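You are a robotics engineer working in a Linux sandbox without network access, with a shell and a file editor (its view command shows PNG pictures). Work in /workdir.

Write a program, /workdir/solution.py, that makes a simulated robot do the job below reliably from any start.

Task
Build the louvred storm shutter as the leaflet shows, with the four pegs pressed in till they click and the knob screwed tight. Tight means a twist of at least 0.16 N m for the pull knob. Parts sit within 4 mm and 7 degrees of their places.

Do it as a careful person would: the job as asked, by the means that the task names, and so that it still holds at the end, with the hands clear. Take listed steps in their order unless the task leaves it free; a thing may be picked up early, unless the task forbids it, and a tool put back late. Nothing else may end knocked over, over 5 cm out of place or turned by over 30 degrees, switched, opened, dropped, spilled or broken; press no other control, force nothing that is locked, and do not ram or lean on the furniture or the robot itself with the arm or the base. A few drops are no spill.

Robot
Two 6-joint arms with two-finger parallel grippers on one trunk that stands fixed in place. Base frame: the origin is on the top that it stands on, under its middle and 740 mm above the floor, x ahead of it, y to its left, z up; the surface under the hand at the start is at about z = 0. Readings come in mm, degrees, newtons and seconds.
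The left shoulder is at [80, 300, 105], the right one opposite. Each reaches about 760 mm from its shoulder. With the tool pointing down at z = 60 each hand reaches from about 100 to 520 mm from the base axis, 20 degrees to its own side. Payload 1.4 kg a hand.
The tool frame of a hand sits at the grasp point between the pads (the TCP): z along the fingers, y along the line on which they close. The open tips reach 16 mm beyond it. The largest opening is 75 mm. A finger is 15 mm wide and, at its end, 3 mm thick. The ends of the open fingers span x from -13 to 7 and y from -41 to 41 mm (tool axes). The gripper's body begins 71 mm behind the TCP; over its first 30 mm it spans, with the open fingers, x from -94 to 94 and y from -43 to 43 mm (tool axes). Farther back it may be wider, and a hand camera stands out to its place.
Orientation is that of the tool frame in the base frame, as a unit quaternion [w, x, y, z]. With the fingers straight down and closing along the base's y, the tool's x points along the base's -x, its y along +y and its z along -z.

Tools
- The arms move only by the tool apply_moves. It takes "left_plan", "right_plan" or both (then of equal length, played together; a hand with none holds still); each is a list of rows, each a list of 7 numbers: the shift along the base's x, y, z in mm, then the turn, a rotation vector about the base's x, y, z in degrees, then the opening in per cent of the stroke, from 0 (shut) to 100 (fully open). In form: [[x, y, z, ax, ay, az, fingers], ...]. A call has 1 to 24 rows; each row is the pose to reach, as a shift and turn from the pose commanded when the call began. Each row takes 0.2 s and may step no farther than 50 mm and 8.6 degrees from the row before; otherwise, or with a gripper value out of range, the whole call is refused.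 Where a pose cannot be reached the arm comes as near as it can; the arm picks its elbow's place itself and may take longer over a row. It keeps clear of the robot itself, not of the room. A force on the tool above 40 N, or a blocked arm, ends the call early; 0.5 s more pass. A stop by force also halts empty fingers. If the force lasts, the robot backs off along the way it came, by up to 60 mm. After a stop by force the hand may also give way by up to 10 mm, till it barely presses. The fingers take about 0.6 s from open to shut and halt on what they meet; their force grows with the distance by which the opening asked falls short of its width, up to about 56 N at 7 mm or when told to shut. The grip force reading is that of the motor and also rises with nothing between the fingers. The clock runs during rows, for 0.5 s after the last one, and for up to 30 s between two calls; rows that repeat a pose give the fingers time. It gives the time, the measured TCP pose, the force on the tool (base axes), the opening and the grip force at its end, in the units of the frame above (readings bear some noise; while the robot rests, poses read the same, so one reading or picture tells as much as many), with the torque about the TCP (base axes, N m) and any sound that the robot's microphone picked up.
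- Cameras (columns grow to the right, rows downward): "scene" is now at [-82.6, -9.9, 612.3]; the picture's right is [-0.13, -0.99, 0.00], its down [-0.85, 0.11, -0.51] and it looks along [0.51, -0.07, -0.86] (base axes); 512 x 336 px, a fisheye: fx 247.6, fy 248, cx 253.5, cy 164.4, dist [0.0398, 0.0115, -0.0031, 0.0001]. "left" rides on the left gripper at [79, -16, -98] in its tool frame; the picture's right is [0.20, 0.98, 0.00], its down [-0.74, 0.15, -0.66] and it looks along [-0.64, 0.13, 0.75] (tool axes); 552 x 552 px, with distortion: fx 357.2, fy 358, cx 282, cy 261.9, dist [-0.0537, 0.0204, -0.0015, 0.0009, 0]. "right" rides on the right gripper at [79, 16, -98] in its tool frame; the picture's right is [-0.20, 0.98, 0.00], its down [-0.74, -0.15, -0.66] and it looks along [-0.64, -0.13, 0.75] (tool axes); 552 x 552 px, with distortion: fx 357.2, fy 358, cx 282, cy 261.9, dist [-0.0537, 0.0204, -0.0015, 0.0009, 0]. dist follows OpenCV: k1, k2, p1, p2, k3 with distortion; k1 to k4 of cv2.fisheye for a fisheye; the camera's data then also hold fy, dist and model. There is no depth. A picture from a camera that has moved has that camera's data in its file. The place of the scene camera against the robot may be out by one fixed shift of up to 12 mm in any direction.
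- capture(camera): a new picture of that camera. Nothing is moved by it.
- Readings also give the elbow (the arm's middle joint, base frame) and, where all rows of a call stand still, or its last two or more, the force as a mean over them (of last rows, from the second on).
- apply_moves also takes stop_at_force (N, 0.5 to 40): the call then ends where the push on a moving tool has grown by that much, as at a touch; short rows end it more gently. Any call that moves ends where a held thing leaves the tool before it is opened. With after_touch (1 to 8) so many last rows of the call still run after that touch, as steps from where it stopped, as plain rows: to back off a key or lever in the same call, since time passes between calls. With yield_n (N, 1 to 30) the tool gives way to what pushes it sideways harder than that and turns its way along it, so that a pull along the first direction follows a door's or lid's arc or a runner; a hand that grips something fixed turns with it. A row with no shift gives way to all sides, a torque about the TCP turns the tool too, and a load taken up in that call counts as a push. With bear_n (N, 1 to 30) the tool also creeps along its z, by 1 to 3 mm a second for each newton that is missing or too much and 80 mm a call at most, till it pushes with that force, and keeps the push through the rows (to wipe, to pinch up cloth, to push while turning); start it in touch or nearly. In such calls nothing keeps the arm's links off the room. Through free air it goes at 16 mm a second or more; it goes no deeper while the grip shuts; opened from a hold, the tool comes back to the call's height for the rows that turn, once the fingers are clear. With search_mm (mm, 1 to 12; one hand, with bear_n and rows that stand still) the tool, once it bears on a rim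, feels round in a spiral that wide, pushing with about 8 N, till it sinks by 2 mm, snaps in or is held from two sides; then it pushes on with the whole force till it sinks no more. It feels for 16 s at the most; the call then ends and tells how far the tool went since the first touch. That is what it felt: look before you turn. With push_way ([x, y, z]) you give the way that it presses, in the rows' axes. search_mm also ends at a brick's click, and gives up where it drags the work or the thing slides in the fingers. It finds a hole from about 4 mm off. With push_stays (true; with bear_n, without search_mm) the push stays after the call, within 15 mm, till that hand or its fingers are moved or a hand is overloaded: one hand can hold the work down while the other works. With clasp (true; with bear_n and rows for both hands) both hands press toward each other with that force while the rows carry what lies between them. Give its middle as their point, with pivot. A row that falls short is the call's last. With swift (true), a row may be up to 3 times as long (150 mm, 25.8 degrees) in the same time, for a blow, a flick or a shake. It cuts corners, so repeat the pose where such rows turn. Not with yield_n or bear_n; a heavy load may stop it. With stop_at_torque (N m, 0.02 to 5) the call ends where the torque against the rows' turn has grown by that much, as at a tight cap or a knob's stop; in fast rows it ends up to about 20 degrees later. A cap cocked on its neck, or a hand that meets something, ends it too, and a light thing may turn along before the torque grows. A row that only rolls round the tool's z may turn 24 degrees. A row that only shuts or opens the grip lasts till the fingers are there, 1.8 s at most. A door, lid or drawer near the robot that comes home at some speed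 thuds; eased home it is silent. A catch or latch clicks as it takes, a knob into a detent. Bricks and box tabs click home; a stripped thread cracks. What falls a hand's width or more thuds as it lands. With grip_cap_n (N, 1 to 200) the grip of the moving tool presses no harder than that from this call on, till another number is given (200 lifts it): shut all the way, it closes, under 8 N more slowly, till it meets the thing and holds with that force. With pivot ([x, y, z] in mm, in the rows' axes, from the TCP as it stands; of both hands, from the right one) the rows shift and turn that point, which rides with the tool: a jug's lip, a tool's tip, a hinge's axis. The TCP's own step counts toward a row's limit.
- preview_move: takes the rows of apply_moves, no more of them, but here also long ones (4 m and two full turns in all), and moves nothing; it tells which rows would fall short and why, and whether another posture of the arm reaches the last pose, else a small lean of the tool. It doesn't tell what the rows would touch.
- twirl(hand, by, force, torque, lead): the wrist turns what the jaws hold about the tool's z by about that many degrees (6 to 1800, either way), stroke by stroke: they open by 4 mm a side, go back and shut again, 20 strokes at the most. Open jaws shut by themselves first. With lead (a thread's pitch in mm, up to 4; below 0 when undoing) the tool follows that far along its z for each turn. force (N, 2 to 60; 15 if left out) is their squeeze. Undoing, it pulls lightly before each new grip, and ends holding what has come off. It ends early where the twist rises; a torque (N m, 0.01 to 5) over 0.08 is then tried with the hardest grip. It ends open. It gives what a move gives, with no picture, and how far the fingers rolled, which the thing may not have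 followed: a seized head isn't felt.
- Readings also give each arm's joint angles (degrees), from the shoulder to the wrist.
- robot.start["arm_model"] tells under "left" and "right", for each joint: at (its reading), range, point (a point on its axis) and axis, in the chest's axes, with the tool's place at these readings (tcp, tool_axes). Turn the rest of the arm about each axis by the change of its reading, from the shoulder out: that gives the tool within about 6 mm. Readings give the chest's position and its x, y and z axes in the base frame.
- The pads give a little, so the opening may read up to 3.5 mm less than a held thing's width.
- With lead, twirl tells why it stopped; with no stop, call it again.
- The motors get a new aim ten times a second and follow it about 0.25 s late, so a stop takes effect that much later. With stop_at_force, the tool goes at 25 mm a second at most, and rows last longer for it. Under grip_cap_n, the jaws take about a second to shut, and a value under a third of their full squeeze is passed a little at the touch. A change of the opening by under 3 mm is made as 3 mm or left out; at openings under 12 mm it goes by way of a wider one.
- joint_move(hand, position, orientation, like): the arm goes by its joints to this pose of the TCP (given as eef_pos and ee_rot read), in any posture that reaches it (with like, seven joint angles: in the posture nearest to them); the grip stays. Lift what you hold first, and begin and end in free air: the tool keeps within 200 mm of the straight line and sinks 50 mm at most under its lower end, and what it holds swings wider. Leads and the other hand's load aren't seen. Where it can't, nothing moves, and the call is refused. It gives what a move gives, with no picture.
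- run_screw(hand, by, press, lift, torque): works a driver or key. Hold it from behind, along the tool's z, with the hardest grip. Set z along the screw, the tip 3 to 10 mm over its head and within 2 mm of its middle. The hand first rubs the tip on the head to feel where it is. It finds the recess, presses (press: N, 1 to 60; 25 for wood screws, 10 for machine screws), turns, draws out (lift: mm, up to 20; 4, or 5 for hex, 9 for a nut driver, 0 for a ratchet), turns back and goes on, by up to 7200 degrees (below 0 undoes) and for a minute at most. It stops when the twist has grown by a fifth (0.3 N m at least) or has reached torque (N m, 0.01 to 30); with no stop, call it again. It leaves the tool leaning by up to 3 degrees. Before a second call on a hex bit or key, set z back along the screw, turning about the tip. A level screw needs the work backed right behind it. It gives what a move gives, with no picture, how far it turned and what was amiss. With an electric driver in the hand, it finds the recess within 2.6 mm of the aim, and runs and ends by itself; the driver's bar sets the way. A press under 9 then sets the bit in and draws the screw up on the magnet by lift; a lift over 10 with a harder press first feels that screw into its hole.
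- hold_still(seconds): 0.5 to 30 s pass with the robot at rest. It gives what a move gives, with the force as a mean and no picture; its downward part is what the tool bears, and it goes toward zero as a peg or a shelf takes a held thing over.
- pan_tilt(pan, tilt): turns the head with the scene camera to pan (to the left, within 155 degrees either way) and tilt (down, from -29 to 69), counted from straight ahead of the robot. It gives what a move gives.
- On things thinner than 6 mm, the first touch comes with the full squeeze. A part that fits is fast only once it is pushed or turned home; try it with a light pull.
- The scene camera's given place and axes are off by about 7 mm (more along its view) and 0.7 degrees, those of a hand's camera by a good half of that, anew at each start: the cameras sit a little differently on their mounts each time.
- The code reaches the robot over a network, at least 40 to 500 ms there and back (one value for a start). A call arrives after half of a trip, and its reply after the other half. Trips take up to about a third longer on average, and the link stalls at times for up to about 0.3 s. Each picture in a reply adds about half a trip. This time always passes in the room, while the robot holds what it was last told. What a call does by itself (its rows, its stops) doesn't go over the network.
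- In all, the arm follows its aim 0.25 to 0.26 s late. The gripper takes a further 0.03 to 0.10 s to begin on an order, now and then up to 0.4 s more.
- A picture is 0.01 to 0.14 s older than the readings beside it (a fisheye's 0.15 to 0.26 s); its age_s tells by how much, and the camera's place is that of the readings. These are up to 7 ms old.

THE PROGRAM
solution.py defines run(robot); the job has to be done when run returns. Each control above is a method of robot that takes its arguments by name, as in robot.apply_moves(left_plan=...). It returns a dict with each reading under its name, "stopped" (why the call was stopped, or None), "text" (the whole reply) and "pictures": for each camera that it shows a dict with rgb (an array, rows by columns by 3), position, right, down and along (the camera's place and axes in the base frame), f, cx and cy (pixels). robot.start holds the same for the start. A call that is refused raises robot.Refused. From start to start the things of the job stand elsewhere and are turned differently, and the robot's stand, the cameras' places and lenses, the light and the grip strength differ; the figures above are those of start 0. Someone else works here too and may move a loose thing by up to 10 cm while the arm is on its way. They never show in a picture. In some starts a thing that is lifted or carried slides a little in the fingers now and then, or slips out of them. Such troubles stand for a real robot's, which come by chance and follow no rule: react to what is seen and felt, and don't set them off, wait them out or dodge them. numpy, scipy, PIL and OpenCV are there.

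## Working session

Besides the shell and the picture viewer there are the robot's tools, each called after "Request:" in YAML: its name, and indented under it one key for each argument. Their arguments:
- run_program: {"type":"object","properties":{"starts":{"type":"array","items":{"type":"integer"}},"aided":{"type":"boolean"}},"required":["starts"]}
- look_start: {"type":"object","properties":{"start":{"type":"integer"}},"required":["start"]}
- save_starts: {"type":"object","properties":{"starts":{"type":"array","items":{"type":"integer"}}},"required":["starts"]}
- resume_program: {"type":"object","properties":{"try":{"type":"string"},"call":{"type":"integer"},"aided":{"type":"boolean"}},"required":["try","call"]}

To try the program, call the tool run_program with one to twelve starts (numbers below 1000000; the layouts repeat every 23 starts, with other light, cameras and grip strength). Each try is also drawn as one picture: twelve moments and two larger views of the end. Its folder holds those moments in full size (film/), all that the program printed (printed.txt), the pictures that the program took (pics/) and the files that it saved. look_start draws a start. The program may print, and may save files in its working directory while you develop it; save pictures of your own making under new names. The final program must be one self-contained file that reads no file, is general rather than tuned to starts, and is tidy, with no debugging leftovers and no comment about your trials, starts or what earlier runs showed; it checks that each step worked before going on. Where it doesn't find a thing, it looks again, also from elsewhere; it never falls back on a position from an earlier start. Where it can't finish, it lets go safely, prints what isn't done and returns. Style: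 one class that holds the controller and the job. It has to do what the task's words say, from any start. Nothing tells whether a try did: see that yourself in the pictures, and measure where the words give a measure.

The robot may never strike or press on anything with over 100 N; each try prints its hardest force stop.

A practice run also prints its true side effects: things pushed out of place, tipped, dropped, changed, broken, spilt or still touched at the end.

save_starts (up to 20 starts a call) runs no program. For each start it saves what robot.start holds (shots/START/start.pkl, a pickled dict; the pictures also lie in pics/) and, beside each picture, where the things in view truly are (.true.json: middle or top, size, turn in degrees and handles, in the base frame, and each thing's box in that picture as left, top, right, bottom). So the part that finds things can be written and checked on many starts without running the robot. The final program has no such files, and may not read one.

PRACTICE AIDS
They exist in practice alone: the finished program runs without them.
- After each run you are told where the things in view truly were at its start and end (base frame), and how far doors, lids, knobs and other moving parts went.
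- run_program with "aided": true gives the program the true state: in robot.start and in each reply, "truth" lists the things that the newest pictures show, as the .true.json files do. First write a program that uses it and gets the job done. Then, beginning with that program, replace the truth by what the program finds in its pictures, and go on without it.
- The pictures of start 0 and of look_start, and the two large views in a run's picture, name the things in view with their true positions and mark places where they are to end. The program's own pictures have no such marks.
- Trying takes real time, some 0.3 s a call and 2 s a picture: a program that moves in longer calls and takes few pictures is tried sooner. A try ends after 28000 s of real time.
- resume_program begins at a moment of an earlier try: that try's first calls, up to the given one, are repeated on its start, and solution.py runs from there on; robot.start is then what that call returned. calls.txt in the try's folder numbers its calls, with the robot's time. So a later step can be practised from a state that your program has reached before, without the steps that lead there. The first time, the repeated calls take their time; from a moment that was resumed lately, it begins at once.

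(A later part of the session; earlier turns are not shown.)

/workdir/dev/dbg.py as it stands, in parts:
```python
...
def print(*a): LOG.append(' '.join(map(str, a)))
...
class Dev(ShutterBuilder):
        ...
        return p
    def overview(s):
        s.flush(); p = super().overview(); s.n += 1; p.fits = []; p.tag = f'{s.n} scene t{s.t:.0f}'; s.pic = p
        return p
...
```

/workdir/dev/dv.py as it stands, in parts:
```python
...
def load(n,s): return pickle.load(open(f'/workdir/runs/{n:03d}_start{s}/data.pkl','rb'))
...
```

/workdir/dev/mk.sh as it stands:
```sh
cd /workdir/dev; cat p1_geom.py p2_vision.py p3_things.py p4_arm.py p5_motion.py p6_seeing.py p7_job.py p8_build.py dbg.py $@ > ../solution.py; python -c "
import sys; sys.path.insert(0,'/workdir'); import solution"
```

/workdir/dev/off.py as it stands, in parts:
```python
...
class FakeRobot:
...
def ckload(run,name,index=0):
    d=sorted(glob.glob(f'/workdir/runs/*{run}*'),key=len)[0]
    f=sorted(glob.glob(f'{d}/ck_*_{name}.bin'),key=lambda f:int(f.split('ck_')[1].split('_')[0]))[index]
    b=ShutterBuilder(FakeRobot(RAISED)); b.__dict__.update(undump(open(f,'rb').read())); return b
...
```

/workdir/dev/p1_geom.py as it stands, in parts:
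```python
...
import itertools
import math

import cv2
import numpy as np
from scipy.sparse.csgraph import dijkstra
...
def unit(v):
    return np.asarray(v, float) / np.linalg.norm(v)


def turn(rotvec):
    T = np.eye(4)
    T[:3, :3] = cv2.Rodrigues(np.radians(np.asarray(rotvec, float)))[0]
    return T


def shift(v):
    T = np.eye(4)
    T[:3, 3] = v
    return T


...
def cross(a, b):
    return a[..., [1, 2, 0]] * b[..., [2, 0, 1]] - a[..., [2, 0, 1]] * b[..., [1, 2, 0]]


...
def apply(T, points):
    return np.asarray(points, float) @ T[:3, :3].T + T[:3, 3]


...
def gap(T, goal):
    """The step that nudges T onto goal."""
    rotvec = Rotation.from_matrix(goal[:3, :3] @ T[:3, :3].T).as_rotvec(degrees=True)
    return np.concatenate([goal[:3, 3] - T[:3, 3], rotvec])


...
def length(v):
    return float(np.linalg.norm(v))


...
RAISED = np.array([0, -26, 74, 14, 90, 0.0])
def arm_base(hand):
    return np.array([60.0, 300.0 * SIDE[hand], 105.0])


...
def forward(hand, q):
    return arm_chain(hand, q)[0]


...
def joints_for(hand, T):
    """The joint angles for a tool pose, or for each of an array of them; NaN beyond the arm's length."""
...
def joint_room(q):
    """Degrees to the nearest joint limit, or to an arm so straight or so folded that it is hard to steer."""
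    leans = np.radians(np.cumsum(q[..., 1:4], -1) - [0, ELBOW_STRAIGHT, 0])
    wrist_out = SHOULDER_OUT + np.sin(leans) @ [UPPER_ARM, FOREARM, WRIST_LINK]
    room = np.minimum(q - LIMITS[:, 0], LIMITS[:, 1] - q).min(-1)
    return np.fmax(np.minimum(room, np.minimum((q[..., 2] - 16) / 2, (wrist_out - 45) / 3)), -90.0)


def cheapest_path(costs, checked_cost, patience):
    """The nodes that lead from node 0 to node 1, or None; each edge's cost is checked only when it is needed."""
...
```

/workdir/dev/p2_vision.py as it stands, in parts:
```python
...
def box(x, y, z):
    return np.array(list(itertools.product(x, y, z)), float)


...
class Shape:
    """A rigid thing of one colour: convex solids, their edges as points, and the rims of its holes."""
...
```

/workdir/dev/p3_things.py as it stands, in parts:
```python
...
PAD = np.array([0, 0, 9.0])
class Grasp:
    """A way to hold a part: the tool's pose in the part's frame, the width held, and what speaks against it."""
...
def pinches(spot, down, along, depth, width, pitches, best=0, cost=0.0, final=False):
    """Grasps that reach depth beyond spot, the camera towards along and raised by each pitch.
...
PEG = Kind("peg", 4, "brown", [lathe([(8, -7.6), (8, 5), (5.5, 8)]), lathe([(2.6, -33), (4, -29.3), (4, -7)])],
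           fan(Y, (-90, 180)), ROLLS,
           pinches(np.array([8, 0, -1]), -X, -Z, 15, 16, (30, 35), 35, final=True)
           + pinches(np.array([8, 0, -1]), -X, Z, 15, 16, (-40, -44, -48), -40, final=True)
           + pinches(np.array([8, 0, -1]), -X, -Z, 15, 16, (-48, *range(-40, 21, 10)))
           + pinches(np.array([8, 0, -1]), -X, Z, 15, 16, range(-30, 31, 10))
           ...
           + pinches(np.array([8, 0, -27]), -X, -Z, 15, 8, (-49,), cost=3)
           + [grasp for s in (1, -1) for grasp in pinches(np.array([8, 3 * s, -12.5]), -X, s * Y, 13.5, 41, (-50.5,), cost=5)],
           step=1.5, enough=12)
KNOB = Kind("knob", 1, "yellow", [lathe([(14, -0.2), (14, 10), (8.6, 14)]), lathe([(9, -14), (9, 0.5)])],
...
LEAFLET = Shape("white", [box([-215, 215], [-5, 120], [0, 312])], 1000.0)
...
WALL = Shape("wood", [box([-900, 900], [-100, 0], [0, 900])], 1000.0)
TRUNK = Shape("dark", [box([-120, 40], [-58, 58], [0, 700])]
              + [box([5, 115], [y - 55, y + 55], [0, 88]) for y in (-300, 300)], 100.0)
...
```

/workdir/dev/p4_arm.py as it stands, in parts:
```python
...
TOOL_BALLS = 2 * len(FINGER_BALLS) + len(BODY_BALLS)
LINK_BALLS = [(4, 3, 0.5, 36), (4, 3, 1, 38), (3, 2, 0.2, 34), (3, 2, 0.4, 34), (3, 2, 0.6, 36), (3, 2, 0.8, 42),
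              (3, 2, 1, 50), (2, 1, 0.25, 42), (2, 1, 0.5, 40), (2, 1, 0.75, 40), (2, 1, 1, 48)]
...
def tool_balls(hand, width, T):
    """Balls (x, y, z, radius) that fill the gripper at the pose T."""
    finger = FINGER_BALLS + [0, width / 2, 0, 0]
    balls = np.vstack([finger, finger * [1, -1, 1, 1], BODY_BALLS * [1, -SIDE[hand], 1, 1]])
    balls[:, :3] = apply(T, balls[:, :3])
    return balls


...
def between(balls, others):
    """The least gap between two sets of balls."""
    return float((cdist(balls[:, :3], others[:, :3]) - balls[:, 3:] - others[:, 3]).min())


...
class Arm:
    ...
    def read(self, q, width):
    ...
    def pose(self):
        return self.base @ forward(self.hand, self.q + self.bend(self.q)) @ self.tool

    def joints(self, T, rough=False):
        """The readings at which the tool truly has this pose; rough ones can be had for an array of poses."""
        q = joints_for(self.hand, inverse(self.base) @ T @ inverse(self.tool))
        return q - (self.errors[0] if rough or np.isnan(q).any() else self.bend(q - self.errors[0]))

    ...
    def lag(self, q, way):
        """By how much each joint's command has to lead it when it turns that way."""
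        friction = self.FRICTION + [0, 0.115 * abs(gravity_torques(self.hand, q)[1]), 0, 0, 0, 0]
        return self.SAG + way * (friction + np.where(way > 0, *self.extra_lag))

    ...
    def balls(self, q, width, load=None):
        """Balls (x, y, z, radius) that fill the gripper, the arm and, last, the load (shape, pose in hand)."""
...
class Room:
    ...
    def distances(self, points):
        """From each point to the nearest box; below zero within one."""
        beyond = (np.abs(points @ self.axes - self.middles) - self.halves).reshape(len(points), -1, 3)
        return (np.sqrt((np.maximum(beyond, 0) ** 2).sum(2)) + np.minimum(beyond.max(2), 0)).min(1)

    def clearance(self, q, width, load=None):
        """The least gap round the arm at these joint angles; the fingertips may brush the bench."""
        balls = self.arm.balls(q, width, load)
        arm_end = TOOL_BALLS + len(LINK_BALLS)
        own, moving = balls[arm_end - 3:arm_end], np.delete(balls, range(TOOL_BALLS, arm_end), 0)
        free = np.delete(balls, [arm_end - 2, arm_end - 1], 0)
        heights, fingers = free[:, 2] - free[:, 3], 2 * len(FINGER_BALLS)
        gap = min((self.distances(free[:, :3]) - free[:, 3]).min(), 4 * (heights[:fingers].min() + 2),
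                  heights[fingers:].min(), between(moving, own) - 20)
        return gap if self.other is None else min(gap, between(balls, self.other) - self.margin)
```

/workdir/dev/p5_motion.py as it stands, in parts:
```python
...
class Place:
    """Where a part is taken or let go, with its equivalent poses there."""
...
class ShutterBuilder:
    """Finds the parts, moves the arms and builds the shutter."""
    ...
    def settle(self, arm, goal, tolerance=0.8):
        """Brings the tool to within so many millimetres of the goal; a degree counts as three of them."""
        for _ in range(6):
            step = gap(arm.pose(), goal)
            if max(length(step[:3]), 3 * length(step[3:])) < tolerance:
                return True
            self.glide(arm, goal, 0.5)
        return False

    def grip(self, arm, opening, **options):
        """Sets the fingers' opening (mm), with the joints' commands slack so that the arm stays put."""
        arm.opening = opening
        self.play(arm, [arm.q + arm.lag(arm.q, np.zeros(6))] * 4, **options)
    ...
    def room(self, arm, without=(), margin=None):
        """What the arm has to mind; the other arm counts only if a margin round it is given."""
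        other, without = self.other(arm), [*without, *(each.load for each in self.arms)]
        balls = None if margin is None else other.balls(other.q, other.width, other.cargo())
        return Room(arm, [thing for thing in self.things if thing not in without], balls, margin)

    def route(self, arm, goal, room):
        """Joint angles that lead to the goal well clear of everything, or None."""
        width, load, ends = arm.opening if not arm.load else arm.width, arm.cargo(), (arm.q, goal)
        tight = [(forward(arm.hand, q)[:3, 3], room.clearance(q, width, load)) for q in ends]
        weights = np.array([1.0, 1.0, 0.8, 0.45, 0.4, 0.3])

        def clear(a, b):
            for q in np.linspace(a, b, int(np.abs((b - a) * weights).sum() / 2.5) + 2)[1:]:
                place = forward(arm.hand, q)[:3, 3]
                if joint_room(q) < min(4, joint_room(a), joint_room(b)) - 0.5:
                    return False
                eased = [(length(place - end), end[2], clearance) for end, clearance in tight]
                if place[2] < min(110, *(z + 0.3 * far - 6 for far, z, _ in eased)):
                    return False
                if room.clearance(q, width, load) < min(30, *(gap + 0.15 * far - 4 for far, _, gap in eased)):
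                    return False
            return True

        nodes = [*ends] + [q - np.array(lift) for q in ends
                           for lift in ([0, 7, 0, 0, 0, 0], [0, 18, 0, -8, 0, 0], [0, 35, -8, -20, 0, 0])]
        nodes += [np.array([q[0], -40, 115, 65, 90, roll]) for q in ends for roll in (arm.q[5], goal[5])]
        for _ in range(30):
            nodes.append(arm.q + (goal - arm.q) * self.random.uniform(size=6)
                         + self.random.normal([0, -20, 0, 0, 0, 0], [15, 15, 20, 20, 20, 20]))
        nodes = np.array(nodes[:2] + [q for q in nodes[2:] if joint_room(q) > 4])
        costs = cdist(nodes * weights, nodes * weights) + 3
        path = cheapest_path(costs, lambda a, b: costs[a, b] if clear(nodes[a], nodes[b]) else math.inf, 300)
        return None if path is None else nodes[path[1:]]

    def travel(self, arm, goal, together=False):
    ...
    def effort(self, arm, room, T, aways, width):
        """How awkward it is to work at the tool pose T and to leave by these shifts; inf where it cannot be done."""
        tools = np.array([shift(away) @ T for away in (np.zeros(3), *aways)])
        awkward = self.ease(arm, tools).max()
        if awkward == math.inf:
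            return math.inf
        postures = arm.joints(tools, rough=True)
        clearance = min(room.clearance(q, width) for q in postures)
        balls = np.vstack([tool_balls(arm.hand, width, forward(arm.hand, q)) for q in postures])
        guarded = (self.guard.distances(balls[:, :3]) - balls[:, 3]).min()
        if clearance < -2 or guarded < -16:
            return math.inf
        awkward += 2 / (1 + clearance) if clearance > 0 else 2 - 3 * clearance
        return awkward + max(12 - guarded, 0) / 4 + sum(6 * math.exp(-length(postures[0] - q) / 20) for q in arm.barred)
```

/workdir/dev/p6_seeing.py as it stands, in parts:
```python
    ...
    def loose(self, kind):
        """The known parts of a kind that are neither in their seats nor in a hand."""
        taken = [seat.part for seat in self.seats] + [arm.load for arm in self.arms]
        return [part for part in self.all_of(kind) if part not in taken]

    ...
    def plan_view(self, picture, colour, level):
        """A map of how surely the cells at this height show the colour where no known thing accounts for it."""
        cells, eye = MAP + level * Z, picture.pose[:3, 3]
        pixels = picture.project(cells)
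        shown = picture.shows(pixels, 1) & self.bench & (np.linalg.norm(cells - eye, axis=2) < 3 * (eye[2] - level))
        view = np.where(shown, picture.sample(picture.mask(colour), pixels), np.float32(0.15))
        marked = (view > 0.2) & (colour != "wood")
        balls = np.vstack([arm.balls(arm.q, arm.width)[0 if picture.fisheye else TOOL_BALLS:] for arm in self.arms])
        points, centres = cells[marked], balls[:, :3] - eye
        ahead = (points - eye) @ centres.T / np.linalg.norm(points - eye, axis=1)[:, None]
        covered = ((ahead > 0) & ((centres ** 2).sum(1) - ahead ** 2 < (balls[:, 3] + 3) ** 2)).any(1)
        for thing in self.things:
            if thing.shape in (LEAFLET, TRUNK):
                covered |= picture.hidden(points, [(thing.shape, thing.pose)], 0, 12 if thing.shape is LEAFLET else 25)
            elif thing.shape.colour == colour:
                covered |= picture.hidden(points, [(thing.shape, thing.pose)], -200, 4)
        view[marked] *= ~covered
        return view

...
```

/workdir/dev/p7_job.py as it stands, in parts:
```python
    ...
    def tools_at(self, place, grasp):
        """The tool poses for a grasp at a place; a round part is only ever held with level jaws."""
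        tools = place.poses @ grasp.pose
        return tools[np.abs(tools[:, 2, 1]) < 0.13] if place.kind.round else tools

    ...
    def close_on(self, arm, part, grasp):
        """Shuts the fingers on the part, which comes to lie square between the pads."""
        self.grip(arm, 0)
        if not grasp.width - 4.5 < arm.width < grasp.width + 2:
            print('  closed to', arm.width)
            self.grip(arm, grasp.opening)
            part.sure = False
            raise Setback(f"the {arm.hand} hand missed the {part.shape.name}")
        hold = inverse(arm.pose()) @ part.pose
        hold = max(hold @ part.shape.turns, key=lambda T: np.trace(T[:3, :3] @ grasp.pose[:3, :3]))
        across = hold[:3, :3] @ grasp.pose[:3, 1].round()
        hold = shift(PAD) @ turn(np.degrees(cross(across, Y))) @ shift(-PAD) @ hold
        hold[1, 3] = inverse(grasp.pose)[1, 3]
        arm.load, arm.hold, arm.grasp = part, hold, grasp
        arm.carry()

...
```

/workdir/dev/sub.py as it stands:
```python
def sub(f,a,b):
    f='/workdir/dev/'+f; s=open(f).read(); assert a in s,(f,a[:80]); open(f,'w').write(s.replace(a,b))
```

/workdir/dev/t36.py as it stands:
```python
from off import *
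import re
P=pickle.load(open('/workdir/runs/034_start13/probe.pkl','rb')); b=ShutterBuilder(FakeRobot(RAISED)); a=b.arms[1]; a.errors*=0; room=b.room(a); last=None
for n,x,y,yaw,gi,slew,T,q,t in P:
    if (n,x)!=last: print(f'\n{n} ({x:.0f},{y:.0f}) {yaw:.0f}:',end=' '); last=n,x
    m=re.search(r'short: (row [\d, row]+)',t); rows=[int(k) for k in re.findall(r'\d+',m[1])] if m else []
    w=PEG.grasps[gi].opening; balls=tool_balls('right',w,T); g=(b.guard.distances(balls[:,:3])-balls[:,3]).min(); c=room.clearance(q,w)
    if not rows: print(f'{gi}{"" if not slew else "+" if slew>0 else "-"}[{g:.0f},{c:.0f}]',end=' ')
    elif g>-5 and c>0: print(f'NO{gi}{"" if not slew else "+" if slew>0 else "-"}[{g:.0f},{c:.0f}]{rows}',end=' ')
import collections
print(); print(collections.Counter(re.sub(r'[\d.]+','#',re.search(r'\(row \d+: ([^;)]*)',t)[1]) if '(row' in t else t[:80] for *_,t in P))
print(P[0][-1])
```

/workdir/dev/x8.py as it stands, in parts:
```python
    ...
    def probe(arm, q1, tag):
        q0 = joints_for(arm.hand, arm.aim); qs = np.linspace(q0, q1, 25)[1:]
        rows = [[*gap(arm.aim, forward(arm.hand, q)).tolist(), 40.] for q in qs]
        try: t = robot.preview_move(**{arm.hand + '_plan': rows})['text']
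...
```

```bash
cd /workdir/dev; python t36.py | cut -c1-700
```

```text
0 (29,-166) -167: 9-[-5,-13] 10-[-18,-5] 
3 (110,-451) -53: 0[9,13] 0+[13,13] NO0-[-4,13][9] 9+[0,13] NO10[-2,12][9] 10+[9,12] 11[4,12] 11+[13,12] NO13-[-4,14][9] 17-[-12,12] 19-[-16,13] 
5 (42,-477) -128: NO7+[8,14][4, 5, 6, 7, 8] NO9+[4,13][5] NO10+[-3,12][5] NO11+[-3,12][4] 13+[-3,14] 13-[-12,-7] 15[5,13] 15+[1,13] 15-[-7,-11] 17[16,12] 17+[5,12] 17-[26,12] 19[21,13] 19+[7,13] 19-[25,13] 22[17,21] 25[16,12] 28[16,17] 
6 (91,-436) -93: 17-[-19,1] 19-[-14,9] 22[-11,-25] 25[-13,-26] 28[-12,-26] 
8 (186,-317) -145: 17[14,12] 17+[6,-11] NO17-[3,2][9] 19[19,13] 19+[23,7] 19-[4,13] 31[12,-11] 34[10,-13] 37[11,-12] 
9 (91,-124) 42: 0+[-13,13] 9+[-16,-1] 10+[-8,7] 11+[-9,12] 13+[-8,14] 15[-2,13] 15+[-7,8] 15-[-14,-21] 17[-34,-25] 17+[-19,-4] 17-[-27,-12] 22[6,21] 25[7,12] 28[7,17] 
9 (26,-140) -179: 7-[-4,11] 9[-25,-22] 
10 (175,-244) -105: 17[12,10] 17+[2,-19] 17-[5,6] 19[11,13] 19+[13,3] 19-[5,13] 31[-10,-6] 34[-10,-7] 37[-10,-7] 
11 (50,-449) -56: 0[6,13] 0+[9,13] 0-[-8,13] 7+[-13,-11] 9[-8,13] 9+[-3,-12] 10[-5,12] 10+[5,-2] 11[0,12] 11+[10,12] 11-[-9,12] 22[-7,-17] 25[-9,-18] 28[-8,-18] 
12 (48,-143) -112: NO7+[-5,14][6, 7, 8, 9] 7-[-21,-19] 9[-6,13] 9-[-19,-21] 31[-22,-7] 34[-23,-8] 37[-23,-8] 
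13 (80,-427) 153: 17+[-20,-24] 19+[-21,-1] 31[-34,-1] 34[-34,-2] 37[-34,-2] 
20 (103,-433) -162: 17-[-17,-7] 19[-21,-2] 19+[-26,-7] 19-[-17,12] 
Counter({"the arm would meet the robot's body": 175, 'every row is in reach': 91, 'joint # at its end (# is at the shoulder': 29})
right hand would fall short: row 5, 6, 7, 8, 9 (row 5: the arm would meet the robot's body; short by 41.0 mm and 11.0 degrees; no clear posture reaches the last pose from here; it does with the tool turned by [17.0, 23.0, -11.0] degrees about the base axes)
```

```bash
cd /workdir/dev; cat > t37.py <<'E'
from off import *
import re
P=pickle.load(open('/workdir/runs/034_start13/probe.pkl','rb')); b=ShutterBuilder(FakeRobot(RAISED)); a=b.arms[1]; a.errors*=0; room=b.room(a); last=None
for n,x,y,yaw,gi,slew,T,q,t in P:
    if n not in (0,6,9,12,13,20): continue
    if (n,x)!=last: print(f'\n{n} ({x:.0f},{y:.0f}) {yaw:.0f}:',end=' '); last=n,x
    if 'every row' not in t: continue
    w=PEG.grasps[gi].opening; balls=a.balls(q,w); e=TOOL_BALLS+len(LINK_BALLS)
    d=room.distances(balls[:,:3])-balls[:,3]; d[e-2:]=999; k=d.argmin()
    print(f'\n    {gi} {slew}: trunk {d.min():.0f} ball{k} {balls[k].round()} own {between(balls[:TOOL_BALLS],balls[e-3:e]):.0f} q{q.round()}',end='')
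print()
import collections
print(collections.Counter((('body' in t),('no clear posture' in t),re.sub(r'[-\d.]+','#',t.split(';')[2] if t.count(';')>1 else '')[:80]) for *_,t in P))
E
python t37.py
```

```text
0 (29,-166) -167: 
    9 -25: trunk 7 ball66 [ -12. -254.  107.   19.] own 7 q[101. -24. 148.  48.  94.  23.]
    10 -25: trunk -3 ball25 [ 10. -60.  73.   5.] own 15 q[ 98. -13. 142.  51.  90.  20.]
6 (91,-436) -93: 
    17 -25: trunk 41 ball66 [  30. -391.  137.   19.] own 21 q[-64.  -9. 141.  56.  96. -35.]
    19 -25: trunk 60 ball0 [  82. -416.    7.    1.] own 29 q[-56.  12. 131.  64. 104. -25.]
    22 0: trunk 18 ball66 [ 112. -352.  125.   19.] own -5 q[-81. -15. 142.  53.  90.  12.]
    25 0: trunk 16 ball66 [ 112. -351.  123.   19.] own -6 q[-81. -15. 143.  52.  90.  12.]
    28 0: trunk 17 ball66 [ 112. -351.  124.   19.] own -6 q[-81. -15. 143.  52.  90.  12.]
9 (91,-124) 42: 
    0 25: trunk 52 ball52 [ 144. -183.   83.   17.] own 62 q[ 37.  -0. 143.  53.  64.  57.]
    9 25: trunk -1 ball66 [  9. -76. 107.  19.] own 56 q[ 73. -18. 144.  56. 100.  96.]
    10 25: trunk 7 ball66 [ 26. -84. 123.  19.] own 57 q[ 62. -18. 145.  53.  90.  85.]
    11 25: trunk 15 ball66 [ 46. -92. 137.  19.] own 57 q[ 52. -15. 145.  52.  80.  75.]
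    13 25: trunk 36 ball51 [ 72. -83. 111.   5.] own 56 q[ 60. -17. 144.  57.  60. -98.]
    15 0: trunk 18 ball59 [ 58. -88. 116.  17.] own 43 q[ 80. -18. 144.  48.  82. -51.]
    15 25: trunk 8 ball51 [ 42. -71.  89.   5.] own 59 q[ 81. -18. 144.  52.  80. -76.]
    15 -25: trunk 2 ball66 [ 113. -238.  107.   19.] own -1 q[ 79. -18. 144.  45.  85. -28.]
    17 0: trunk -25 ball68 [ 49. -68. 246.  38.] own 50 q[ 93.  -2. 135.  55.  96. -39.]
    17 25: trunk -4 ball58 [ 23. -71.  89.  17.] own 69 q[ 99.  -8. 140.  53.  99. -58.]
    17 -25: trunk -12 ball60 [ 45. -51.  89.  17.] own 29 q[ 86.   2. 131.  56.  94. -21.]
    22 0: trunk 28 ball21 [ 68. -88.  76.  13.] own 58 q[ 73.  -7. 136.  51.  90.  31.]
    25 0: trunk 28 ball21 [ 67. -88.  74.  13.] own 57 q[ 73.  -7. 137.  50.  90.  31.]
    28 0: trunk 28 ball21 [ 67. -89.  75.  13.] own 57 q[ 73.  -7. 137.  51.  90.  31.]
9 (26,-140) -179: 
    7 -25: trunk 11 ball25 [ 11. -74. 111.   5.] own 42 q[113. -35. 155.  39. 112.  43.]
    9 0: trunk -10 ball24 [  0. -53.  89.   5.] own -2 q[101. -17. 143.  44.  92.   9.]
12 (48,-143) -112: 
    7 -25: trunk -19 ball66 [ 115. -248.   67.   19.] own 6 q[ 85. -39. 156.  42.  68. -44.]
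    9 0: trunk 15 ball51 [-20. -78.  89.   5.] own 46 q[102. -21. 145.  50.  82. -56.]
    9 -25: trunk -4 ball51 [ 11. -59.  89.   5.] own -1 q[101. -21. 145.  47.  85. -32.]
    31 0: trunk -7 ball25 [ 38. -42.  75.   5.] own 23 q[ 89. -11. 140.  52.  90.  21.]
    34 0: trunk -8 ball25 [ 37. -43.  73.   5.] own 23 q[ 89. -11. 140.  51.  90.  21.]
    37 0: trunk -8 ball25 [ 37. -43.  74.   5.] own 23 q[ 89. -11. 140.  51.  90.  21.]
13 (80,-427) 153: 
    17 25: trunk 30 ball66 [ 105. -353.  137.   19.] own -4 q[-83.  -8. 140.  57.  88.   9.]
    19 25: trunk 53 ball26 [  67. -409.    7.    1.] own 19 q[-85.  14. 129.  67.  87.   6.]
    31 0: trunk 33 ball21 [ 121. -400.   72.   13.] own 19 q[-59.  -6. 140.  58.  98. -31.]
    34 0: trunk 32 ball21 [ 120. -400.   70.   13.] own 18 q[-60.  -6. 141.  58.  98. -32.]
    37 0: trunk 32 ball21 [ 120. -400.   71.   13.] own 18 q[-60.  -6. 140.  58.  98. -32.]
20 (103,-433) -162: 
    17 -25: trunk 31 ball66 [ 124. -360.  137.   19.] own 13 q[-81.  -7. 139.  57.  87.  16.]
    19 0: trunk 53 ball0 [ 115. -410.    7.    1.] own 18 q[-72.  16. 126.  68.  90.  -0.]
    19 25: trunk 48 ball0 [ 109. -404.    7.    1.] own 13 q[-60.  15. 128.  67.  96. -11.]
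    19 -25: trunk 57 ball26 [  82. -413.    7.    1.] own 32 q[-85.  15. 128.  67.  84.  11.]
Counter({(True, True, ' no clear posture reaches the last pose from here'): 103, (False, False, ''): 91, (True, True, ' no clear posture reaches the last pose from here)'): 65, (False, True, ' no clear posture reaches the last pose from here)'): 15, (False, False, ' another posture of the arm reaches the last pose)'): 10, (True, False, ' another posture of the arm reaches the last pose)'): 7, (False, True, ' no clear posture reaches the last pose from here'): 4})
```

```bash
cd /workdir/dev; cat > t38.py <<'E'
from off import *
P=pickle.load(open('/workdir/runs/034_start13/probe.pkl','rb'))
k=0
for n,x,y,yaw,gi,slew,T,q,t in P:
    if 'at its end' in t:
        k+=1
        if k%3==0: print(n,gi,slew,q.round(),joints_for('right',T@shift(-55*Z)).round(),t[28:170])
E
python t38.py
```

```text
0 25 0 [145.   0. 144.  57. 112. -44.] [151.  -2. 133.  72. 110. -38.]  row 4, 9 (row 4: joint 4 at its end (1 is at the shoulder); short by 138.0 mm and 260.0 degrees; no clear posture reaches the last pose from 
5 0 0 [-144.  -12.  153.   48.   61.   72.] [-153.  -15.  142.   66.   63.   62.]  row 4, 5, 6, 7, 8, 9 (row 4: joint 4 at its end (1 is at the shoulder); short by 143.0 mm and 250.0 degrees; no clear posture reaches the las
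5 9 25 [-103.  -18.  144.   55.  100.   90.] [-100.  -22.  133.   69.  100.   93.]  row 5 (row 5: joint 4 at its end (1 is at the shoulder); short by 46.0 mm and 246.0 degrees; another posture of the arm reaches the last pose
5 11 0 [-124.  -22.  150.   52.   80.   94.] [-128.  -27.  140.   67.   80.   90.]  row 4 (row 4: joint 4 at its end (1 is at the shoulder); short by 124.0 mm and 239.0 degrees; no clear posture reaches the last pose from her
6 0 -25 [-140.  -21.  159.   54.   62.   65.] [-151.  -22.  148.   72.   65.   53.]  row 4, 5, 6, 7, 8, 9 (row 4: joint 4 at its end (1 is at the shoulder); short by 141.0 mm and 254.0 degrees; no clear posture reaches the las
6 11 -25 [-114.  -35.  156.   58.   80.   94.] [-119.  -38.  144.   73.   80.   89.]  row 4, 8, 9 (row 4: joint 4 at its end (1 is at the shoulder); short by 115.0 mm and 240.0 degrees; no clear posture reaches the last pose fr
9 28 0 [128.  -6. 140.  55. 102. -53.] [131.  -9. 129.  69. 101. -49.]  row 8 (row 8: joint 6 at its end (1 is at the shoulder); short by 35.0 mm and 200.0 degrees; another posture of the arm reaches the last pose
11 37 0 [-128.  -41.  160.   57.   76.  109.] [-136.  -44.  148.   73.   75.  100.]  row 4, 8, 9 (row 4: joint 4 at its end (1 is at the shoulder); short by 135.0 mm and 234.0 degrees; no clear posture reaches the last pose fr
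13 22 0 [-124.  -35.  157.   60.   75.   82.] [-132.  -37.  146.   75.   76.   75.]  row 4, 8, 9 (row 4: joint 4 at its end (1 is at the shoulder); short by 124.0 mm and 246.0 degrees; no clear posture reaches the last pose fr
```

```bash
cd /workdir/dev; cat > t39.py <<'E'
from off import *
b=ckload('031_start1','peg2'); seat=next(s for s in b.seats if not s.done)
p=max(b.loose(PEG),key=lambda p:length(p.pose[:2,3]-arm_base('right')[:2])); print(p.pose)
a=b.arms[1]; pl=Place(PEG,p.pose); print(pl.pose[:3,3], a.errors[0], a.errors[3])
body = tool_balls(a.hand, 30, np.eye(4)); body = body[body[:, 2] < -50]
for s in (1,-1):
  for pitch in (-48,-49,-50,-50.5,-51.5):
    for depth,off in ((15,0),(13.5,3),(12,3),(12,5)):
        g=pinches(np.array([8, off * s, -12.5]), -X, s * Y, depth, 41, (pitch,))[0]
        for T in b.tools_at(pl,g):
            if T[2,2]<0:
                q=a.joints(T,rough=True); h=(apply(T,body[:,:3])[:,2]-body[:,3])
                if not np.isnan(q).any(): print(s,pitch,depth,off,q.round(),'h',h.min().round(1),body[h.argmin()], 'room',joint_room(q).round(1))
E
python t39.py
```

```text
[[  -0.02   -0.8    -0.6   666.37]
 [  -0.03    0.6    -0.8  -626.27]
 [   1.      0.     -0.04    7.77]
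 [   0.      0.      0.      1.  ]]
[ 666.37 -626.27    7.77] [-0.32  0.6   0.48 -0.51  0.97 -2.17] [ 5.65  8.1  -0.97  0.11 -1.46 -0.1 ]
1 -48 15 0 [-26.  60.  61.  -4.  99.   6.] h -33.3 [  86.   17. -107.   19.] room 22.5
1 -48 15 0 [-25.  59.  78. -35. 100.   4.] h -69.5 [  86.   17. -107.   19.] room 31.0
1 -48 13.5 3 [-25.  59.  63.  -4.  99.   7.] h -32.6 [  86.   17. -107.   19.] room 23.4
1 -48 13.5 3 [-25.  59.  79. -35. 100.   4.] h -69.7 [  86.   17. -107.   19.] room 31.7
1 -48 12 3 [-25.  59.  63.  -4.  99.   7.] h -31.1 [  86.   17. -107.   19.] room 23.4
1 -48 12 3 [-25.  58.  80. -35. 100.   4.] h -68.4 [  86.   17. -107.   19.] room 31.8
1 -48 12 5 [-25.  59.  64.  -5.  99.   7.] h -31.7 [  86.   17. -107.   19.] room 23.9
1 -48 12 5 [-25.  58.  80. -36. 100.   4.] h -69.4 [  86.   17. -107.   19.] room 32.2
1 -49 15 0 [-25.  60.  63.  -6.  99.   6.] h -35.8 [  86.   17. -107.   19.] room 23.3
1 -49 15 0 [-25.  59.  79. -36. 100.   4.] h -71.8 [  86.   17. -107.   19.] room 31.3
1 -49 13.5 3 [-25.  59.  64.  -7.  99.   6.] h -35.1 [  86.   17. -107.   19.] room 24.2
1 -49 13.5 3 [-25.  59.  80. -37. 100.   4.] h -72.0 [  86.   17. -107.   19.] room 32.0
1 -49 12 3 [-25.  59.  64.  -6.  99.   6.] h -33.6 [  86.   17. -107.   19.] room 24.2
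1 -49 12 3 [-25.  59.  80. -37. 100.   4.] h -70.7 [  86.   17. -107.   19.] room 32.2
1 -49 12 5 [-25.  58.  65.  -7.  99.   6.] h -34.1 [  86.   17. -107.   19.] room 24.7
1 -49 12 5 [-25.  58.  81. -38. 100.   4.] h -71.7 [  86.   17. -107.   19.] room 32.5
1 -50 15 0 [-25.  60.  64.  -8.  99.   6.] h -38.2 [  86.   17. -107.   19.] room 24.1
1 -50 15 0 [-25.  60.  79. -38. 100.   4.] h -74.1 [  86.   17. -107.   19.] room 31.6
1 -50 13.5 3 [-26.  75.  21.  34.  97.   8.] h 0.9 [  86.   17. -107.   19.] room 2.7
1 -50 13.5 3 [-25.  59.  66.  -9.  99.   6.] h -37.6 [  86.   17. -107.   19.] room 24.9
1 -50 13.5 3 [-25.  59.  81. -39. 100.   4.] h -74.3 [  86.   17. -107.   19.] room 32.3
1 -50 12 3 [-26.  76.  20.  35.  97.   8.] h 2.4 [  86.   17. -107.   19.] room 2.2
1 -50 12 3 [-25.  59.  66.  -9.  99.   6.] h -36.1 [  86.   17. -107.   19.] room 25.0
1 -50 12 3 [-25.  59.  81. -39. 100.   4.] h -73.0 [  86.   17. -107.   19.] room 32.4
1 -50 12 5 [-26.  73.  25.  32.  97.   8.] h 2.4 [  86.   17. -107.   19.] room 4.7
1 -50 12 5 [-25.  58.  67.  -9.  99.   6.] h -36.6 [  86.   17. -107.   19.] room 25.4
1 -50 12 5 [-25.  59.  82. -40. 100.   4.] h -74.0 [  86.   17. -107.   19.] room 32.8
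1 -50.5 15 0 [-26.  77.  19.  35.  97.   8.] h -1.8 [  86.   17. -107.   19.] room 1.4
1 -50.5 15 0 [-25.  60.  65.  -9.  99.   6.] h -39.5 [  86.   17. -107.   19.] room 24.5
1 -50.5 15 0 [-25.  60.  80. -39. 100.   3.] h -75.2 [  86.   17. -107.   19.] room 31.8
1 -50.5 13.5 3 [-26.  73.  26.  31.  97.   8.] h -0.3 [  86.   17. -107.   19.] room 5.0
1 -50.5 13.5 3 [-25.  59.  67. -10.  99.   6.] h -38.8 [  86.   17. -107.   19.] room 25.3
1 -50.5 13.5 3 [-25.  59.  81. -40. 100.   3.] h -75.4 [  86.   17. -107.   19.] room 32.4
1 -50.5 12 3 [-26.  73.  25.  32.  97.   8.] h 1.2 [  86.   17. -107.   19.] room 4.7
1 -50.5 12 3 [-25.  58.  67. -10.  99.   6.] h -37.3 [  86.   17. -107.   19.] room 25.3
1 -50.5 12 3 [-25.  59.  81. -40. 100.   3.] h -74.1 [  86.   17. -107.   19.] room 32.6
1 -50.5 12 5 [-26.  72.  29.  30.  97.   8.] h 1.2 [  86.   17. -107.   19.] room 6.5
1 -50.5 12 5 [-25.  58.  68. -10.  99.   6.] h -37.9 [  86.   17. -107.   19.] room 25.8
1 -50.5 12 5 [-25.  59.  82. -40. 100.   3.] h -75.1 [  86.   17. -107.   19.] room 32.9
1 -51.5 15 0 [-26.  73.  28.  29.  97.   8.] h -4.3 [  86.   17. -107.   19.] room 6.1
1 -51.5 15 0 [-25.  59.  66. -11.  99.   6.] h -41.9 [  86.   17. -107.   19.] room 25.2
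1 -51.5 15 0 [-25.  60.  80. -41. 100.   3.] h -77.4 [  86.   17. -107.   19.] room 32.0
1 -51.5 13.5 3 [-26.  71.  32.  27.  98.   8.] h -2.8 [  86.   17. -107.   19.] room 8.1
1 -51.5 13.5 3 [-25.  58.  68. -12.  99.   6.] h -41.3 [  86.   17. -107.   19.] room 25.9
1 -51.5 13.5 3 [-25.  60.  81. -42. 100.   3.] h -77.6 [  86.   17. -107.   19.] room 32.7
1 -51.5 12 3 [-26.  71.  32.  27.  98.   8.] h -1.3 [  86.   17. -107.   19.] room 7.9
1 -51.5 12 3 [-25.  58.  68. -12.  99.   6.] h -39.8 [  86.   17. -107.   19.] room 26.0
1 -51.5 12 3 [-25.  59.  82. -42. 100.   3.] h -76.3 [  86.   17. -107.   19.] room 32.8
1 -51.5 12 5 [-26.  69.  34.  26.  98.   8.] h -1.3 [  86.   17. -107.   19.] room 9.1
1 -51.5 12 5 [-25.  58.  69. -12.  99.   6.] h -40.3 [  86.   17. -107.   19.] room 26.5
1 -51.5 12 5 [-25.  59.  82. -42. 100.   3.] h -77.3 [  86.   17. -107.   19.] room 33.2
-1 -48 15 0 [ -25.   61.   60.   19.   97. -170.] h -7.7 [-89.  22. -57.   5.] room -52.0
-1 -48 15 0 [ -25.   59.   77.  -12.   99. -172.] h -36.4 [-89.  22. -57.   5.] room -54.1
-1 -48 15 0 [ -25.   65.   83.  -39.  100. -175.] h -62.5 [-89.  22. -57.   5.] room -56.8
-1 -48 15 0 [-25.  77.  77. -60. 100. 182.] h -84.1 [-89.  22. -57.   5.] room -64.2
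-1 -48 13.5 3 [ -25.   60.   60.   19.   97. -170.] h -4.7 [-89.  22. -57.   5.] room -52.0
-1 -48 13.5 3 [ -25.   58.   78.  -12.   99. -172.] h -33.9 [-89.  22. -57.   5.] room -54.1
-1 -48 13.5 3 [ -25.   64.   84.  -39.  100. -175.] h -60.6 [-89.  22. -57.   5.] room -56.8
-1 -48 13.5 3 [-25.  76.  78. -61. 100. 182.] h -83.0 [-89.  22. -57.   5.] room -64.2
-1 -48 12 3 [ -25.   60.   61.   19.   97. -170.] h -4.7 [-89.  22. -57.   5.] room -52.0
-1 -48 12 3 [ -25.   58.   79.  -13.   99. -172.] h -34.3 [-89.  22. -57.   5.] room -54.1
-1 -48 12 3 [ -25.   64.   84.  -40.  100. -175.] h -61.4 [-89.  22. -57.   5.] room -56.8
-1 -48 12 3 [-25.  76.  79. -61. 100. 182.] h -84.1 [-89.  22. -57.   5.] room -64.2
-1 -48 12 5 [ -25.   60.   61.   19.   97. -170.] h -2.7 [-89.  22. -57.   5.] room -52.0
-1 -48 12 5 [ -25.   58.   79.  -13.   99. -172.] h -32.4 [-89.  22. -57.   5.] room -54.0
-1 -48 12 5 [ -25.   64.   85.  -40.  100. -175.] h -59.6 [-89.  22. -57.   5.] room -56.8
-1 -48 12 5 [-25.  76.  79. -61. 101. 182.] h -82.7 [-89.  22. -57.   5.] room -64.2
-1 -49 15 0 [ -25.   61.   58.   21.   97. -170.] h -5.8 [-89.  22. -57.   5.] room -51.9
-1 -49 15 0 [ -25.   59.   77.  -10.   99. -172.] h -34.6 [-89.  22. -57.   5.] room -53.9
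-1 -49 15 0 [ -25.   65.   83.  -37.  100. -175.] h -60.9 [-89.  22. -57.   5.] room -56.6
-1 -49 15 0 [ -25.   76.   78.  -59.  100. -178.] h -82.8 [-89.  22. -57.   5.] room -59.6
-1 -49 13.5 3 [ -25.   61.   58.   21.   97. -170.] h -2.8 [-89.  22. -57.   5.] room -51.9
-1 -49 13.5 3 [ -25.   58.   77.  -10.   99. -172.] h -32.1 [-89.  22. -57.   5.] room -53.9
-1 -49 13.5 3 [ -25.   64.   84.  -38.  100. -175.] h -59.0 [-89.  22. -57.   5.] room -56.6
-1 -49 13.5 3 [ -25.   75.   79.  -59.  100. -178.] h -81.8 [-89.  22. -57.   5.] room -59.6
-1 -49 12 3 [ -25.   60.   59.   21.   97. -170.] h -2.8 [-89.  22. -57.   5.] room -51.9
-1 -49 12 3 [ -25.   58.   78.  -11.   99. -172.] h -32.5 [-89.  22. -57.   5.] room -53.9
-1 -49 12 3 [ -25.   64.   84.  -38.  100. -175.] h -59.8 [-89.  22. -57.   5.] room -56.6
-1 -49 12 3 [ -25.   75.   79.  -60.  101. -178.] h -82.8 [-89.  22. -57.   5.] room -59.6
-1 -49 12 5 [ -25.   60.   59.   21.   97. -170.] h -0.8 [-89.  22. -57.   5.] room -51.9
-1 -49 12 5 [ -25.   58.   78.  -11.   99. -172.] h -30.6 [-89.  22. -57.   5.] room -53.9
-1 -49 12 5 [ -25.   63.   85.  -38.  100. -175.] h -58.1 [-89.  22. -57.   5.] room -56.6
-1 -49 12 5 [ -25.   75.   80.  -60.  101. -178.] h -81.4 [-89.  22. -57.   5.] room -59.6
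-1 -50 15 0 [ -25.   62.   56.   23.   97. -170.] h -3.9 [-89.  22. -57.   5.] room -51.8
-1 -50 15 0 [ -25.   59.   76.   -8.   99. -172.] h -32.8 [-89.  22. -57.   5.] room -53.8
-1 -50 15 0 [ -25.   64.   83.  -36.  100. -174.] h -59.3 [-89.  22. -57.   5.] room -56.4
-1 -50 15 0 [ -25.   75.   78.  -57.  100. -177.] h -81.5 [-89.  22. -57.   5.] room -59.4
-1 -50 13.5 3 [ -25.   61.   56.   24.   97. -170.] h -0.9 [-89.  22. -57.   5.] room -51.8
-1 -50 13.5 3 [ -25.   58.   77.   -9.   99. -172.] h -30.3 [-89.  22. -57.   5.] room -53.7
-1 -50 13.5 3 [ -25.   63.   84.  -36.  100. -174.] h -57.4 [-89.  22. -57.   5.] room -56.4
-1 -50 13.5 3 [ -25.   74.   80.  -58.  100. -177.] h -80.5 [-89.  22. -57.   5.] room -59.4
-1 -50 12 3 [ -25.   61.   57.   23.   97. -170.] h -0.9 [-89.  22. -57.   5.] room -51.8
-1 -50 12 3 [ -25.   58.   77.   -9.   99. -172.] h -30.7 [-89.  22. -57.   5.] room -53.7
-1 -50 12 3 [ -25.   63.   84.  -36.  100. -174.] h -58.2 [-89.  22. -57.   5.] room -56.4
-1 -50 12 3 [ -25.   74.   80.  -58.  101. -177.] h -81.5 [-89.  22. -57.   5.] room -59.4
-1 -50 12 5 [ -25.   61.   57.   23.   97. -170.] h 1.1 [-89.  22. -57.   5.] room -51.8
-1 -50 12 5 [ -25.   57.   77.   -9.   99. -172.] h -28.7 [-89.  22. -57.   5.] room -53.7
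-1 -50 12 5 [ -25.   63.   85.  -36.  100. -174.] h -56.5 [-89.  22. -57.   5.] room -56.4
-1 -50 12 5 [ -25.   74.   81.  -59.  101. -177.] h -80.1 [-89.  22. -57.   5.] room -59.4
-1 -50.5 15 0 [ -25.   62.   55.   25.   96. -170.] h -2.9 [-89.  22. -57.   5.] room -51.8
-1 -50.5 15 0 [ -25.   59.   75.   -7.   99. -172.] h -31.9 [-89.  22. -57.   5.] room -53.7
-1 -50.5 15 0 [ -25.   64.   82.  -35.  100. -174.] h -58.5 [-89.  22. -57.   5.] room -56.3
-1 -50.5 15 0 [ -25.   75.   79.  -57.  100. -177.] h -80.9 [-89.  22. -57.   5.] room -59.3
-1 -50.5 13.5 3 [ -25.   62.   55.   25.   97. -170.] h 0.1 [-89.  22. -57.   5.] room -51.7
-1 -50.5 13.5 3 [ -25.   58.   76.   -8.   99. -172.] h -29.4 [-89.  22. -57.   5.] room -53.7
-1 -50.5 13.5 3 [ -25.   63.   84.  -35.  100. -174.] h -56.6 [-89.  22. -57.   5.] room -56.3
-1 -50.5 13.5 3 [ -25.   74.   80.  -58.  101. -177.] h -79.8 [-89.  22. -57.   5.] room -59.3
-1 -50.5 12 3 [ -25.   61.   56.   24.   97. -170.] h 0.1 [-89.  22. -57.   5.] room -51.7
-1 -50.5 12 3 [ -25.   58.   77.   -8.   99. -172.] h -29.8 [-89.  22. -57.   5.] room -53.7
-1 -50.5 12 3 [ -25.   63.   84.  -36.  100. -174.] h -57.4 [-89.  22. -57.   5.] room -56.3
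-1 -50.5 12 3 [ -25.   74.   80.  -58.  101. -177.] h -80.9 [-89.  22. -57.   5.] room -59.3
-1 -50.5 12 5 [ -25.   61.   56.   25.   97. -170.] h 2.1 [-89.  22. -57.   5.] room -51.7
-1 -50.5 12 5 [ -25.   57.   77.   -8.   99. -172.] h -27.8 [-89.  22. -57.   5.] room -53.6
-1 -50.5 12 5 [ -25.   63.   85.  -36.  100. -174.] h -55.6 [-89.  22. -57.   5.] room -56.3
-1 -50.5 12 5 [ -25.   73.   81.  -58.  101. -177.] h -79.5 [-89.  22. -57.   5.] room -59.3
-1 -51.5 15 0 [ -25.   63.   53.   27.   96. -170.] h -1.0 [-89.  22. -57.   5.] room -51.7
-1 -51.5 15 0 [ -25.   59.   74.   -5.   99. -172.] h -30.0 [-89.  22. -57.   5.] room -53.5
-1 -51.5 15 0 [ -25.   63.   82.  -33.  100. -174.] h -56.8 [-89.  22. -57.   5.] room -56.1
-1 -51.5 15 0 [ -25.   74.   79.  -56.  100. -177.] h -79.6 [-89.  22. -57.   5.] room -59.1
-1 -51.5 13.5 3 [ -25.   62.   53.   27.   96. -170.] h 2.0 [-89.  22. -57.   5.] room -51.6
-1 -51.5 13.5 3 [ -25.   58.   75.   -6.   99. -172.] h -27.5 [-89.  22. -57.   5.] room -53.5
-1 -51.5 13.5 3 [ -25.   63.   83.  -33.  100. -174.] h -55.0 [-89.  22. -57.   5.] room -56.1
-1 -51.5 13.5 3 [ -25.   73.   81.  -56.  101. -177.] h -78.5 [-89.  22. -57.   5.] room -59.1
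-1 -51.5 12 3 [ -25.   62.   54.   27.   96. -170.] h 2.0 [-89.  22. -57.   5.] room -51.6
-1 -51.5 12 3 [ -25.   58.   76.   -6.   99. -171.] h -27.9 [-89.  22. -57.   5.] room -53.5
-1 -51.5 12 3 [ -25.   62.   84.  -34.  100. -174.] h -55.7 [-89.  22. -57.   5.] room -56.1
-1 -51.5 12 3 [ -25.   73.   81.  -57.  101. -177.] h -79.6 [-89.  22. -57.   5.] room -59.1
-1 -51.5 12 5 [ -25.   62.   54.   27.   96. -170.] h 4.0 [-89.  22. -57.   5.] room -51.6
-1 -51.5 12 5 [ -25.   57.   76.   -6.   99. -171.] h -26.0 [-89.  22. -57.   5.] room -53.5
-1 -51.5 12 5 [ -25.   62.   84.  -34.  100. -174.] h -54.0 [-89.  22. -57.   5.] room -56.1
-1 -51.5 12 5 [ -25.   73.   82.  -57.  101. -177.] h -78.2 [-89.  22. -57.   5.] room -59.1
```

```bash
cd /workdir/dev; cat > e1.py <<'E'
from sub import sub
sub('p1_geom.py','import math\n\nimport cv2','import math\nimport re\n\nimport cv2')
sub('p3_things.py',"""           + [grasp for s in (1, -1) for grasp in pinches(np.array([8, 3 * s, -12.5]), -X, s * Y, 13.5, 41, (-50.5,), cost=5)],
""","""           + [grasp for s in (1, -1) for grasp in pinches(np.array([8, 5 * s, -12.5]), -X, s * Y, 12, 41, (-50.5,), cost=5)]
           + [Grasp(turn(X * slew) @ grasp.pose, 18, grasp.cost + 2.5, False) for slew in (-25, 25) for s in (1, -1)
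              for grasp in pinches(np.array([8, 0, -1]), -X, s * Z, 15, 16, range(-30, 31, 10))],
""")
sub('p3_things.py',"""TRUNK = Shape("dark", [box([-120, 40], [-58, 58], [0, 700])]""","""TRUNK = Shape("dark", [box([-120, 25], [-44, 44], [0, 700])]""")
sub('p6_seeing.py',"12 if thing.shape is LEAFLET else 25)","12 if thing.shape is LEAFLET else 35)")
sub('p4_arm.py',"between(moving, own) - 20)","between(moving, own))")
sub('p7_job.py',"if not grasp.width - 4.5 < arm.width < grasp.width + 2:","if not grasp.width - 4.5 < arm.width < grasp.width + 3:")
sub('p7_job.py',"""        hold = shift(PAD) @ turn(np.degrees(cross(across, Y))) @ shift(-PAD) @ hold
""","""        if arm.width < np.ptp(part.shape.corners @ grasp.pose[:3, 1].round()) + 0.8:
            hold = shift(PAD) @ turn(np.degrees(cross(across, Y))) @ shift(-PAD) @ hold
""")
sub('p5_motion.py','''    def route(self, arm, goal, room):''','''    def balks(self, arm, path, opening):
        """For each leg of a path: whether the robot would hold the arm back there, to keep clear of itself."""
        rows, count = [[0.0] * 7], 24 // len(path)
        for a, b in zip([arm.q, *path], path):
            for q in np.linspace(a, b, count + 1)[1:]:
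                step = gap(arm.aim, forward(arm.hand, q + arm.lag(q, np.sign(b - a))))
                rotvec = min(step[3:], step[3:] - 360 * unit(step[3:]), key=lambda v: length(v - rows[-1][3:6]))
                rows.append([*step[:3].tolist(), *rotvec.tolist(), opening / 0.75])
        try:
            text = self.robot.preview_move(**{arm.hand + "_plan": rows[1:]})["text"]
        except self.robot.Refused:
            text = ""
        short = re.search(r"short: row ([\\d, ]+).*would meet", text)
        return np.isin(range(len(path)), [(int(row) - 1) // count for row in short[1].split(",")] if short else [])

    def route(self, arm, goal, room):''')
sub('p5_motion.py','''        path = cheapest_path(costs, lambda a, b: costs[a, b] if clear(nodes[a], nodes[b]) else math.inf, 300)
        return None if path is None else nodes[path[1:]]
''','''        for _ in range(6):
            path = cheapest_path(costs, lambda a, b: costs[a, b] if clear(nodes[a], nodes[b]) else math.inf, 300)
            if path is None:
                break
            barred = np.flatnonzero(self.balks(arm, nodes[path[1:]], width))
            if not len(barred):
                return nodes[path[1:]]
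            costs[path[barred[0]], path[barred[0] + 1]] = math.inf
        return None
''')
sub('p5_motion.py','''        if clearance < -2 or guarded < -16:
            return math.inf
''','''        if clearance < -2:
            return math.inf
        if guarded < 20 or postures[:, 2].max() > 130:
            above = np.array([postures[-1, 0], -20, 90, 70, 90, postures[-1, 5]])
            if self.balks(arm, [above, postures[-1], *postures], width)[2:].any():
                return math.inf
''')
E
python e1.py
python - <<'E'
from sub import sub
sub('dbg.py','''    def overview(s):''','''    def balks(s, arm, path, opening):
        r = super().balks(arm, path, opening); s.nb = getattr(s, 'nb', 0) + 1
        if r.any(): print('   balks', arm.hand[0], r.astype(int), np.round(path[-1]))
        return r
    def overview(s):''')
s=open('off.py').read()
s+='''
def _balks(self,arm,path,opening):
    o=[]
    for q in path:
        balls=tool_balls(arm.hand,opening,forward(arm.hand,q)); o.append((self.guard.distances(balls[:,:3])-balls[:,3]).min()<-16)
    return np.array(o)
ShutterBuilder.balks=_balks
'''
open('off.py','w').write(s)
E
sh mk.sh; (python t15.py 0 1 2 3 4 5 6 7 8 9 10 11 > o1.txt &  python t15.py 12 13 14 15 16 17 18 19 20 21 22 > o2.txt; wait); cat o1.txt o2.txt | sed 's/^\(...\)[^|]*|/\1/'
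```

```text
 0: R10>@>R2 R4 | R10>@>R1 R16>@>R2 R2 FAIL[  17. -169.] | R6>@>L0 23s
 1: R3 R2 | R16>@>R1 R24>@>R1 R7>@>L1 R38>@>R34>@>R2 | R3>@>R0 9s
 2: R3 R3 | R1 R2 R3 R26>@>R1 | R0 1s
 3: R3 R5 | R1 R2 R0 R0 | R5>@>R0 3s
 4: R3 R3 | R10>@>R1 R9>@>R1 R7>@>L2 R34>@>R4 | R5>@>R0 9s
 5: R3 R3 | R2 R15>@>R2 R16>@>R0 R34>@>R4 | R3>@>R0 16s
 6: R4 R2 | R0 R0 R9>@>L2 R7>@>R0 | R2>@>R0 16s
 7: R2 R2 | R3 R10>@>R1 R9>@>L2 R7>@>L0 | R0 15s
 8: R0 R17>L1 | R1 R24>@>R1 R25>@>R1 R33>@>R1 | R5>@>L0 20s
 9: R1 R4 | R10>@>L2 R0 R10>@>R1 R25>@>R2 | R6>@>L0 18s
10: L3 R1 | L3 R9>@>L2 L9>@>L1 R25>@>R0 | R2>@>L0 10s
11: R3 R35>@>R4 | R2 R1 R17>@>R4 R5>@>R1 | R0 6s
12: R1 R2 | R2>@>R0 R33>@>R2 R33>@>R3 R50>@>R0 | R7>@>L0 41s
13: R2 R2 | R8>@>L2 R34>@>R2 FAIL[  69. -421.] - R0 16s
14: R3 R3 | R2 R2 R15>@>R3 R25>@>R4 | R0 11s
15: R3 R3 | R4 R16>@>R1 R8>@>L1 R33>@>L1 | R6>@>R0 22s
16: R1 R2 | R1 R2 R14>@>R3 R10>@>R1 | R6>@>L0 12s
17: R3 R3 | R10>@>R1 R9>@>R0 R9>@>L1 R8>@>L0 | R0 8s
18: R3 R29>@>R3 | R1 R15>@>R2 R24>@>R1 R16>@>R4 | R0 8s
19: R3 R3 | R10>@>R1 R10>@>R1 R9>@>L2 R26>@>R1 | R4>@>R0 16s
20: R1 R3 | L2 R45>@>R1 R7>@>R0 R25>@>R2 | R6>@>L0 11s
21: R2 R6 | R10>@>R1 R24>@>R1 - - R6>@>R0 8s
22: R2 R30>@>R2 | R4 R34>@>R2 R34>@>R3 - R4>@>L0 12s
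```

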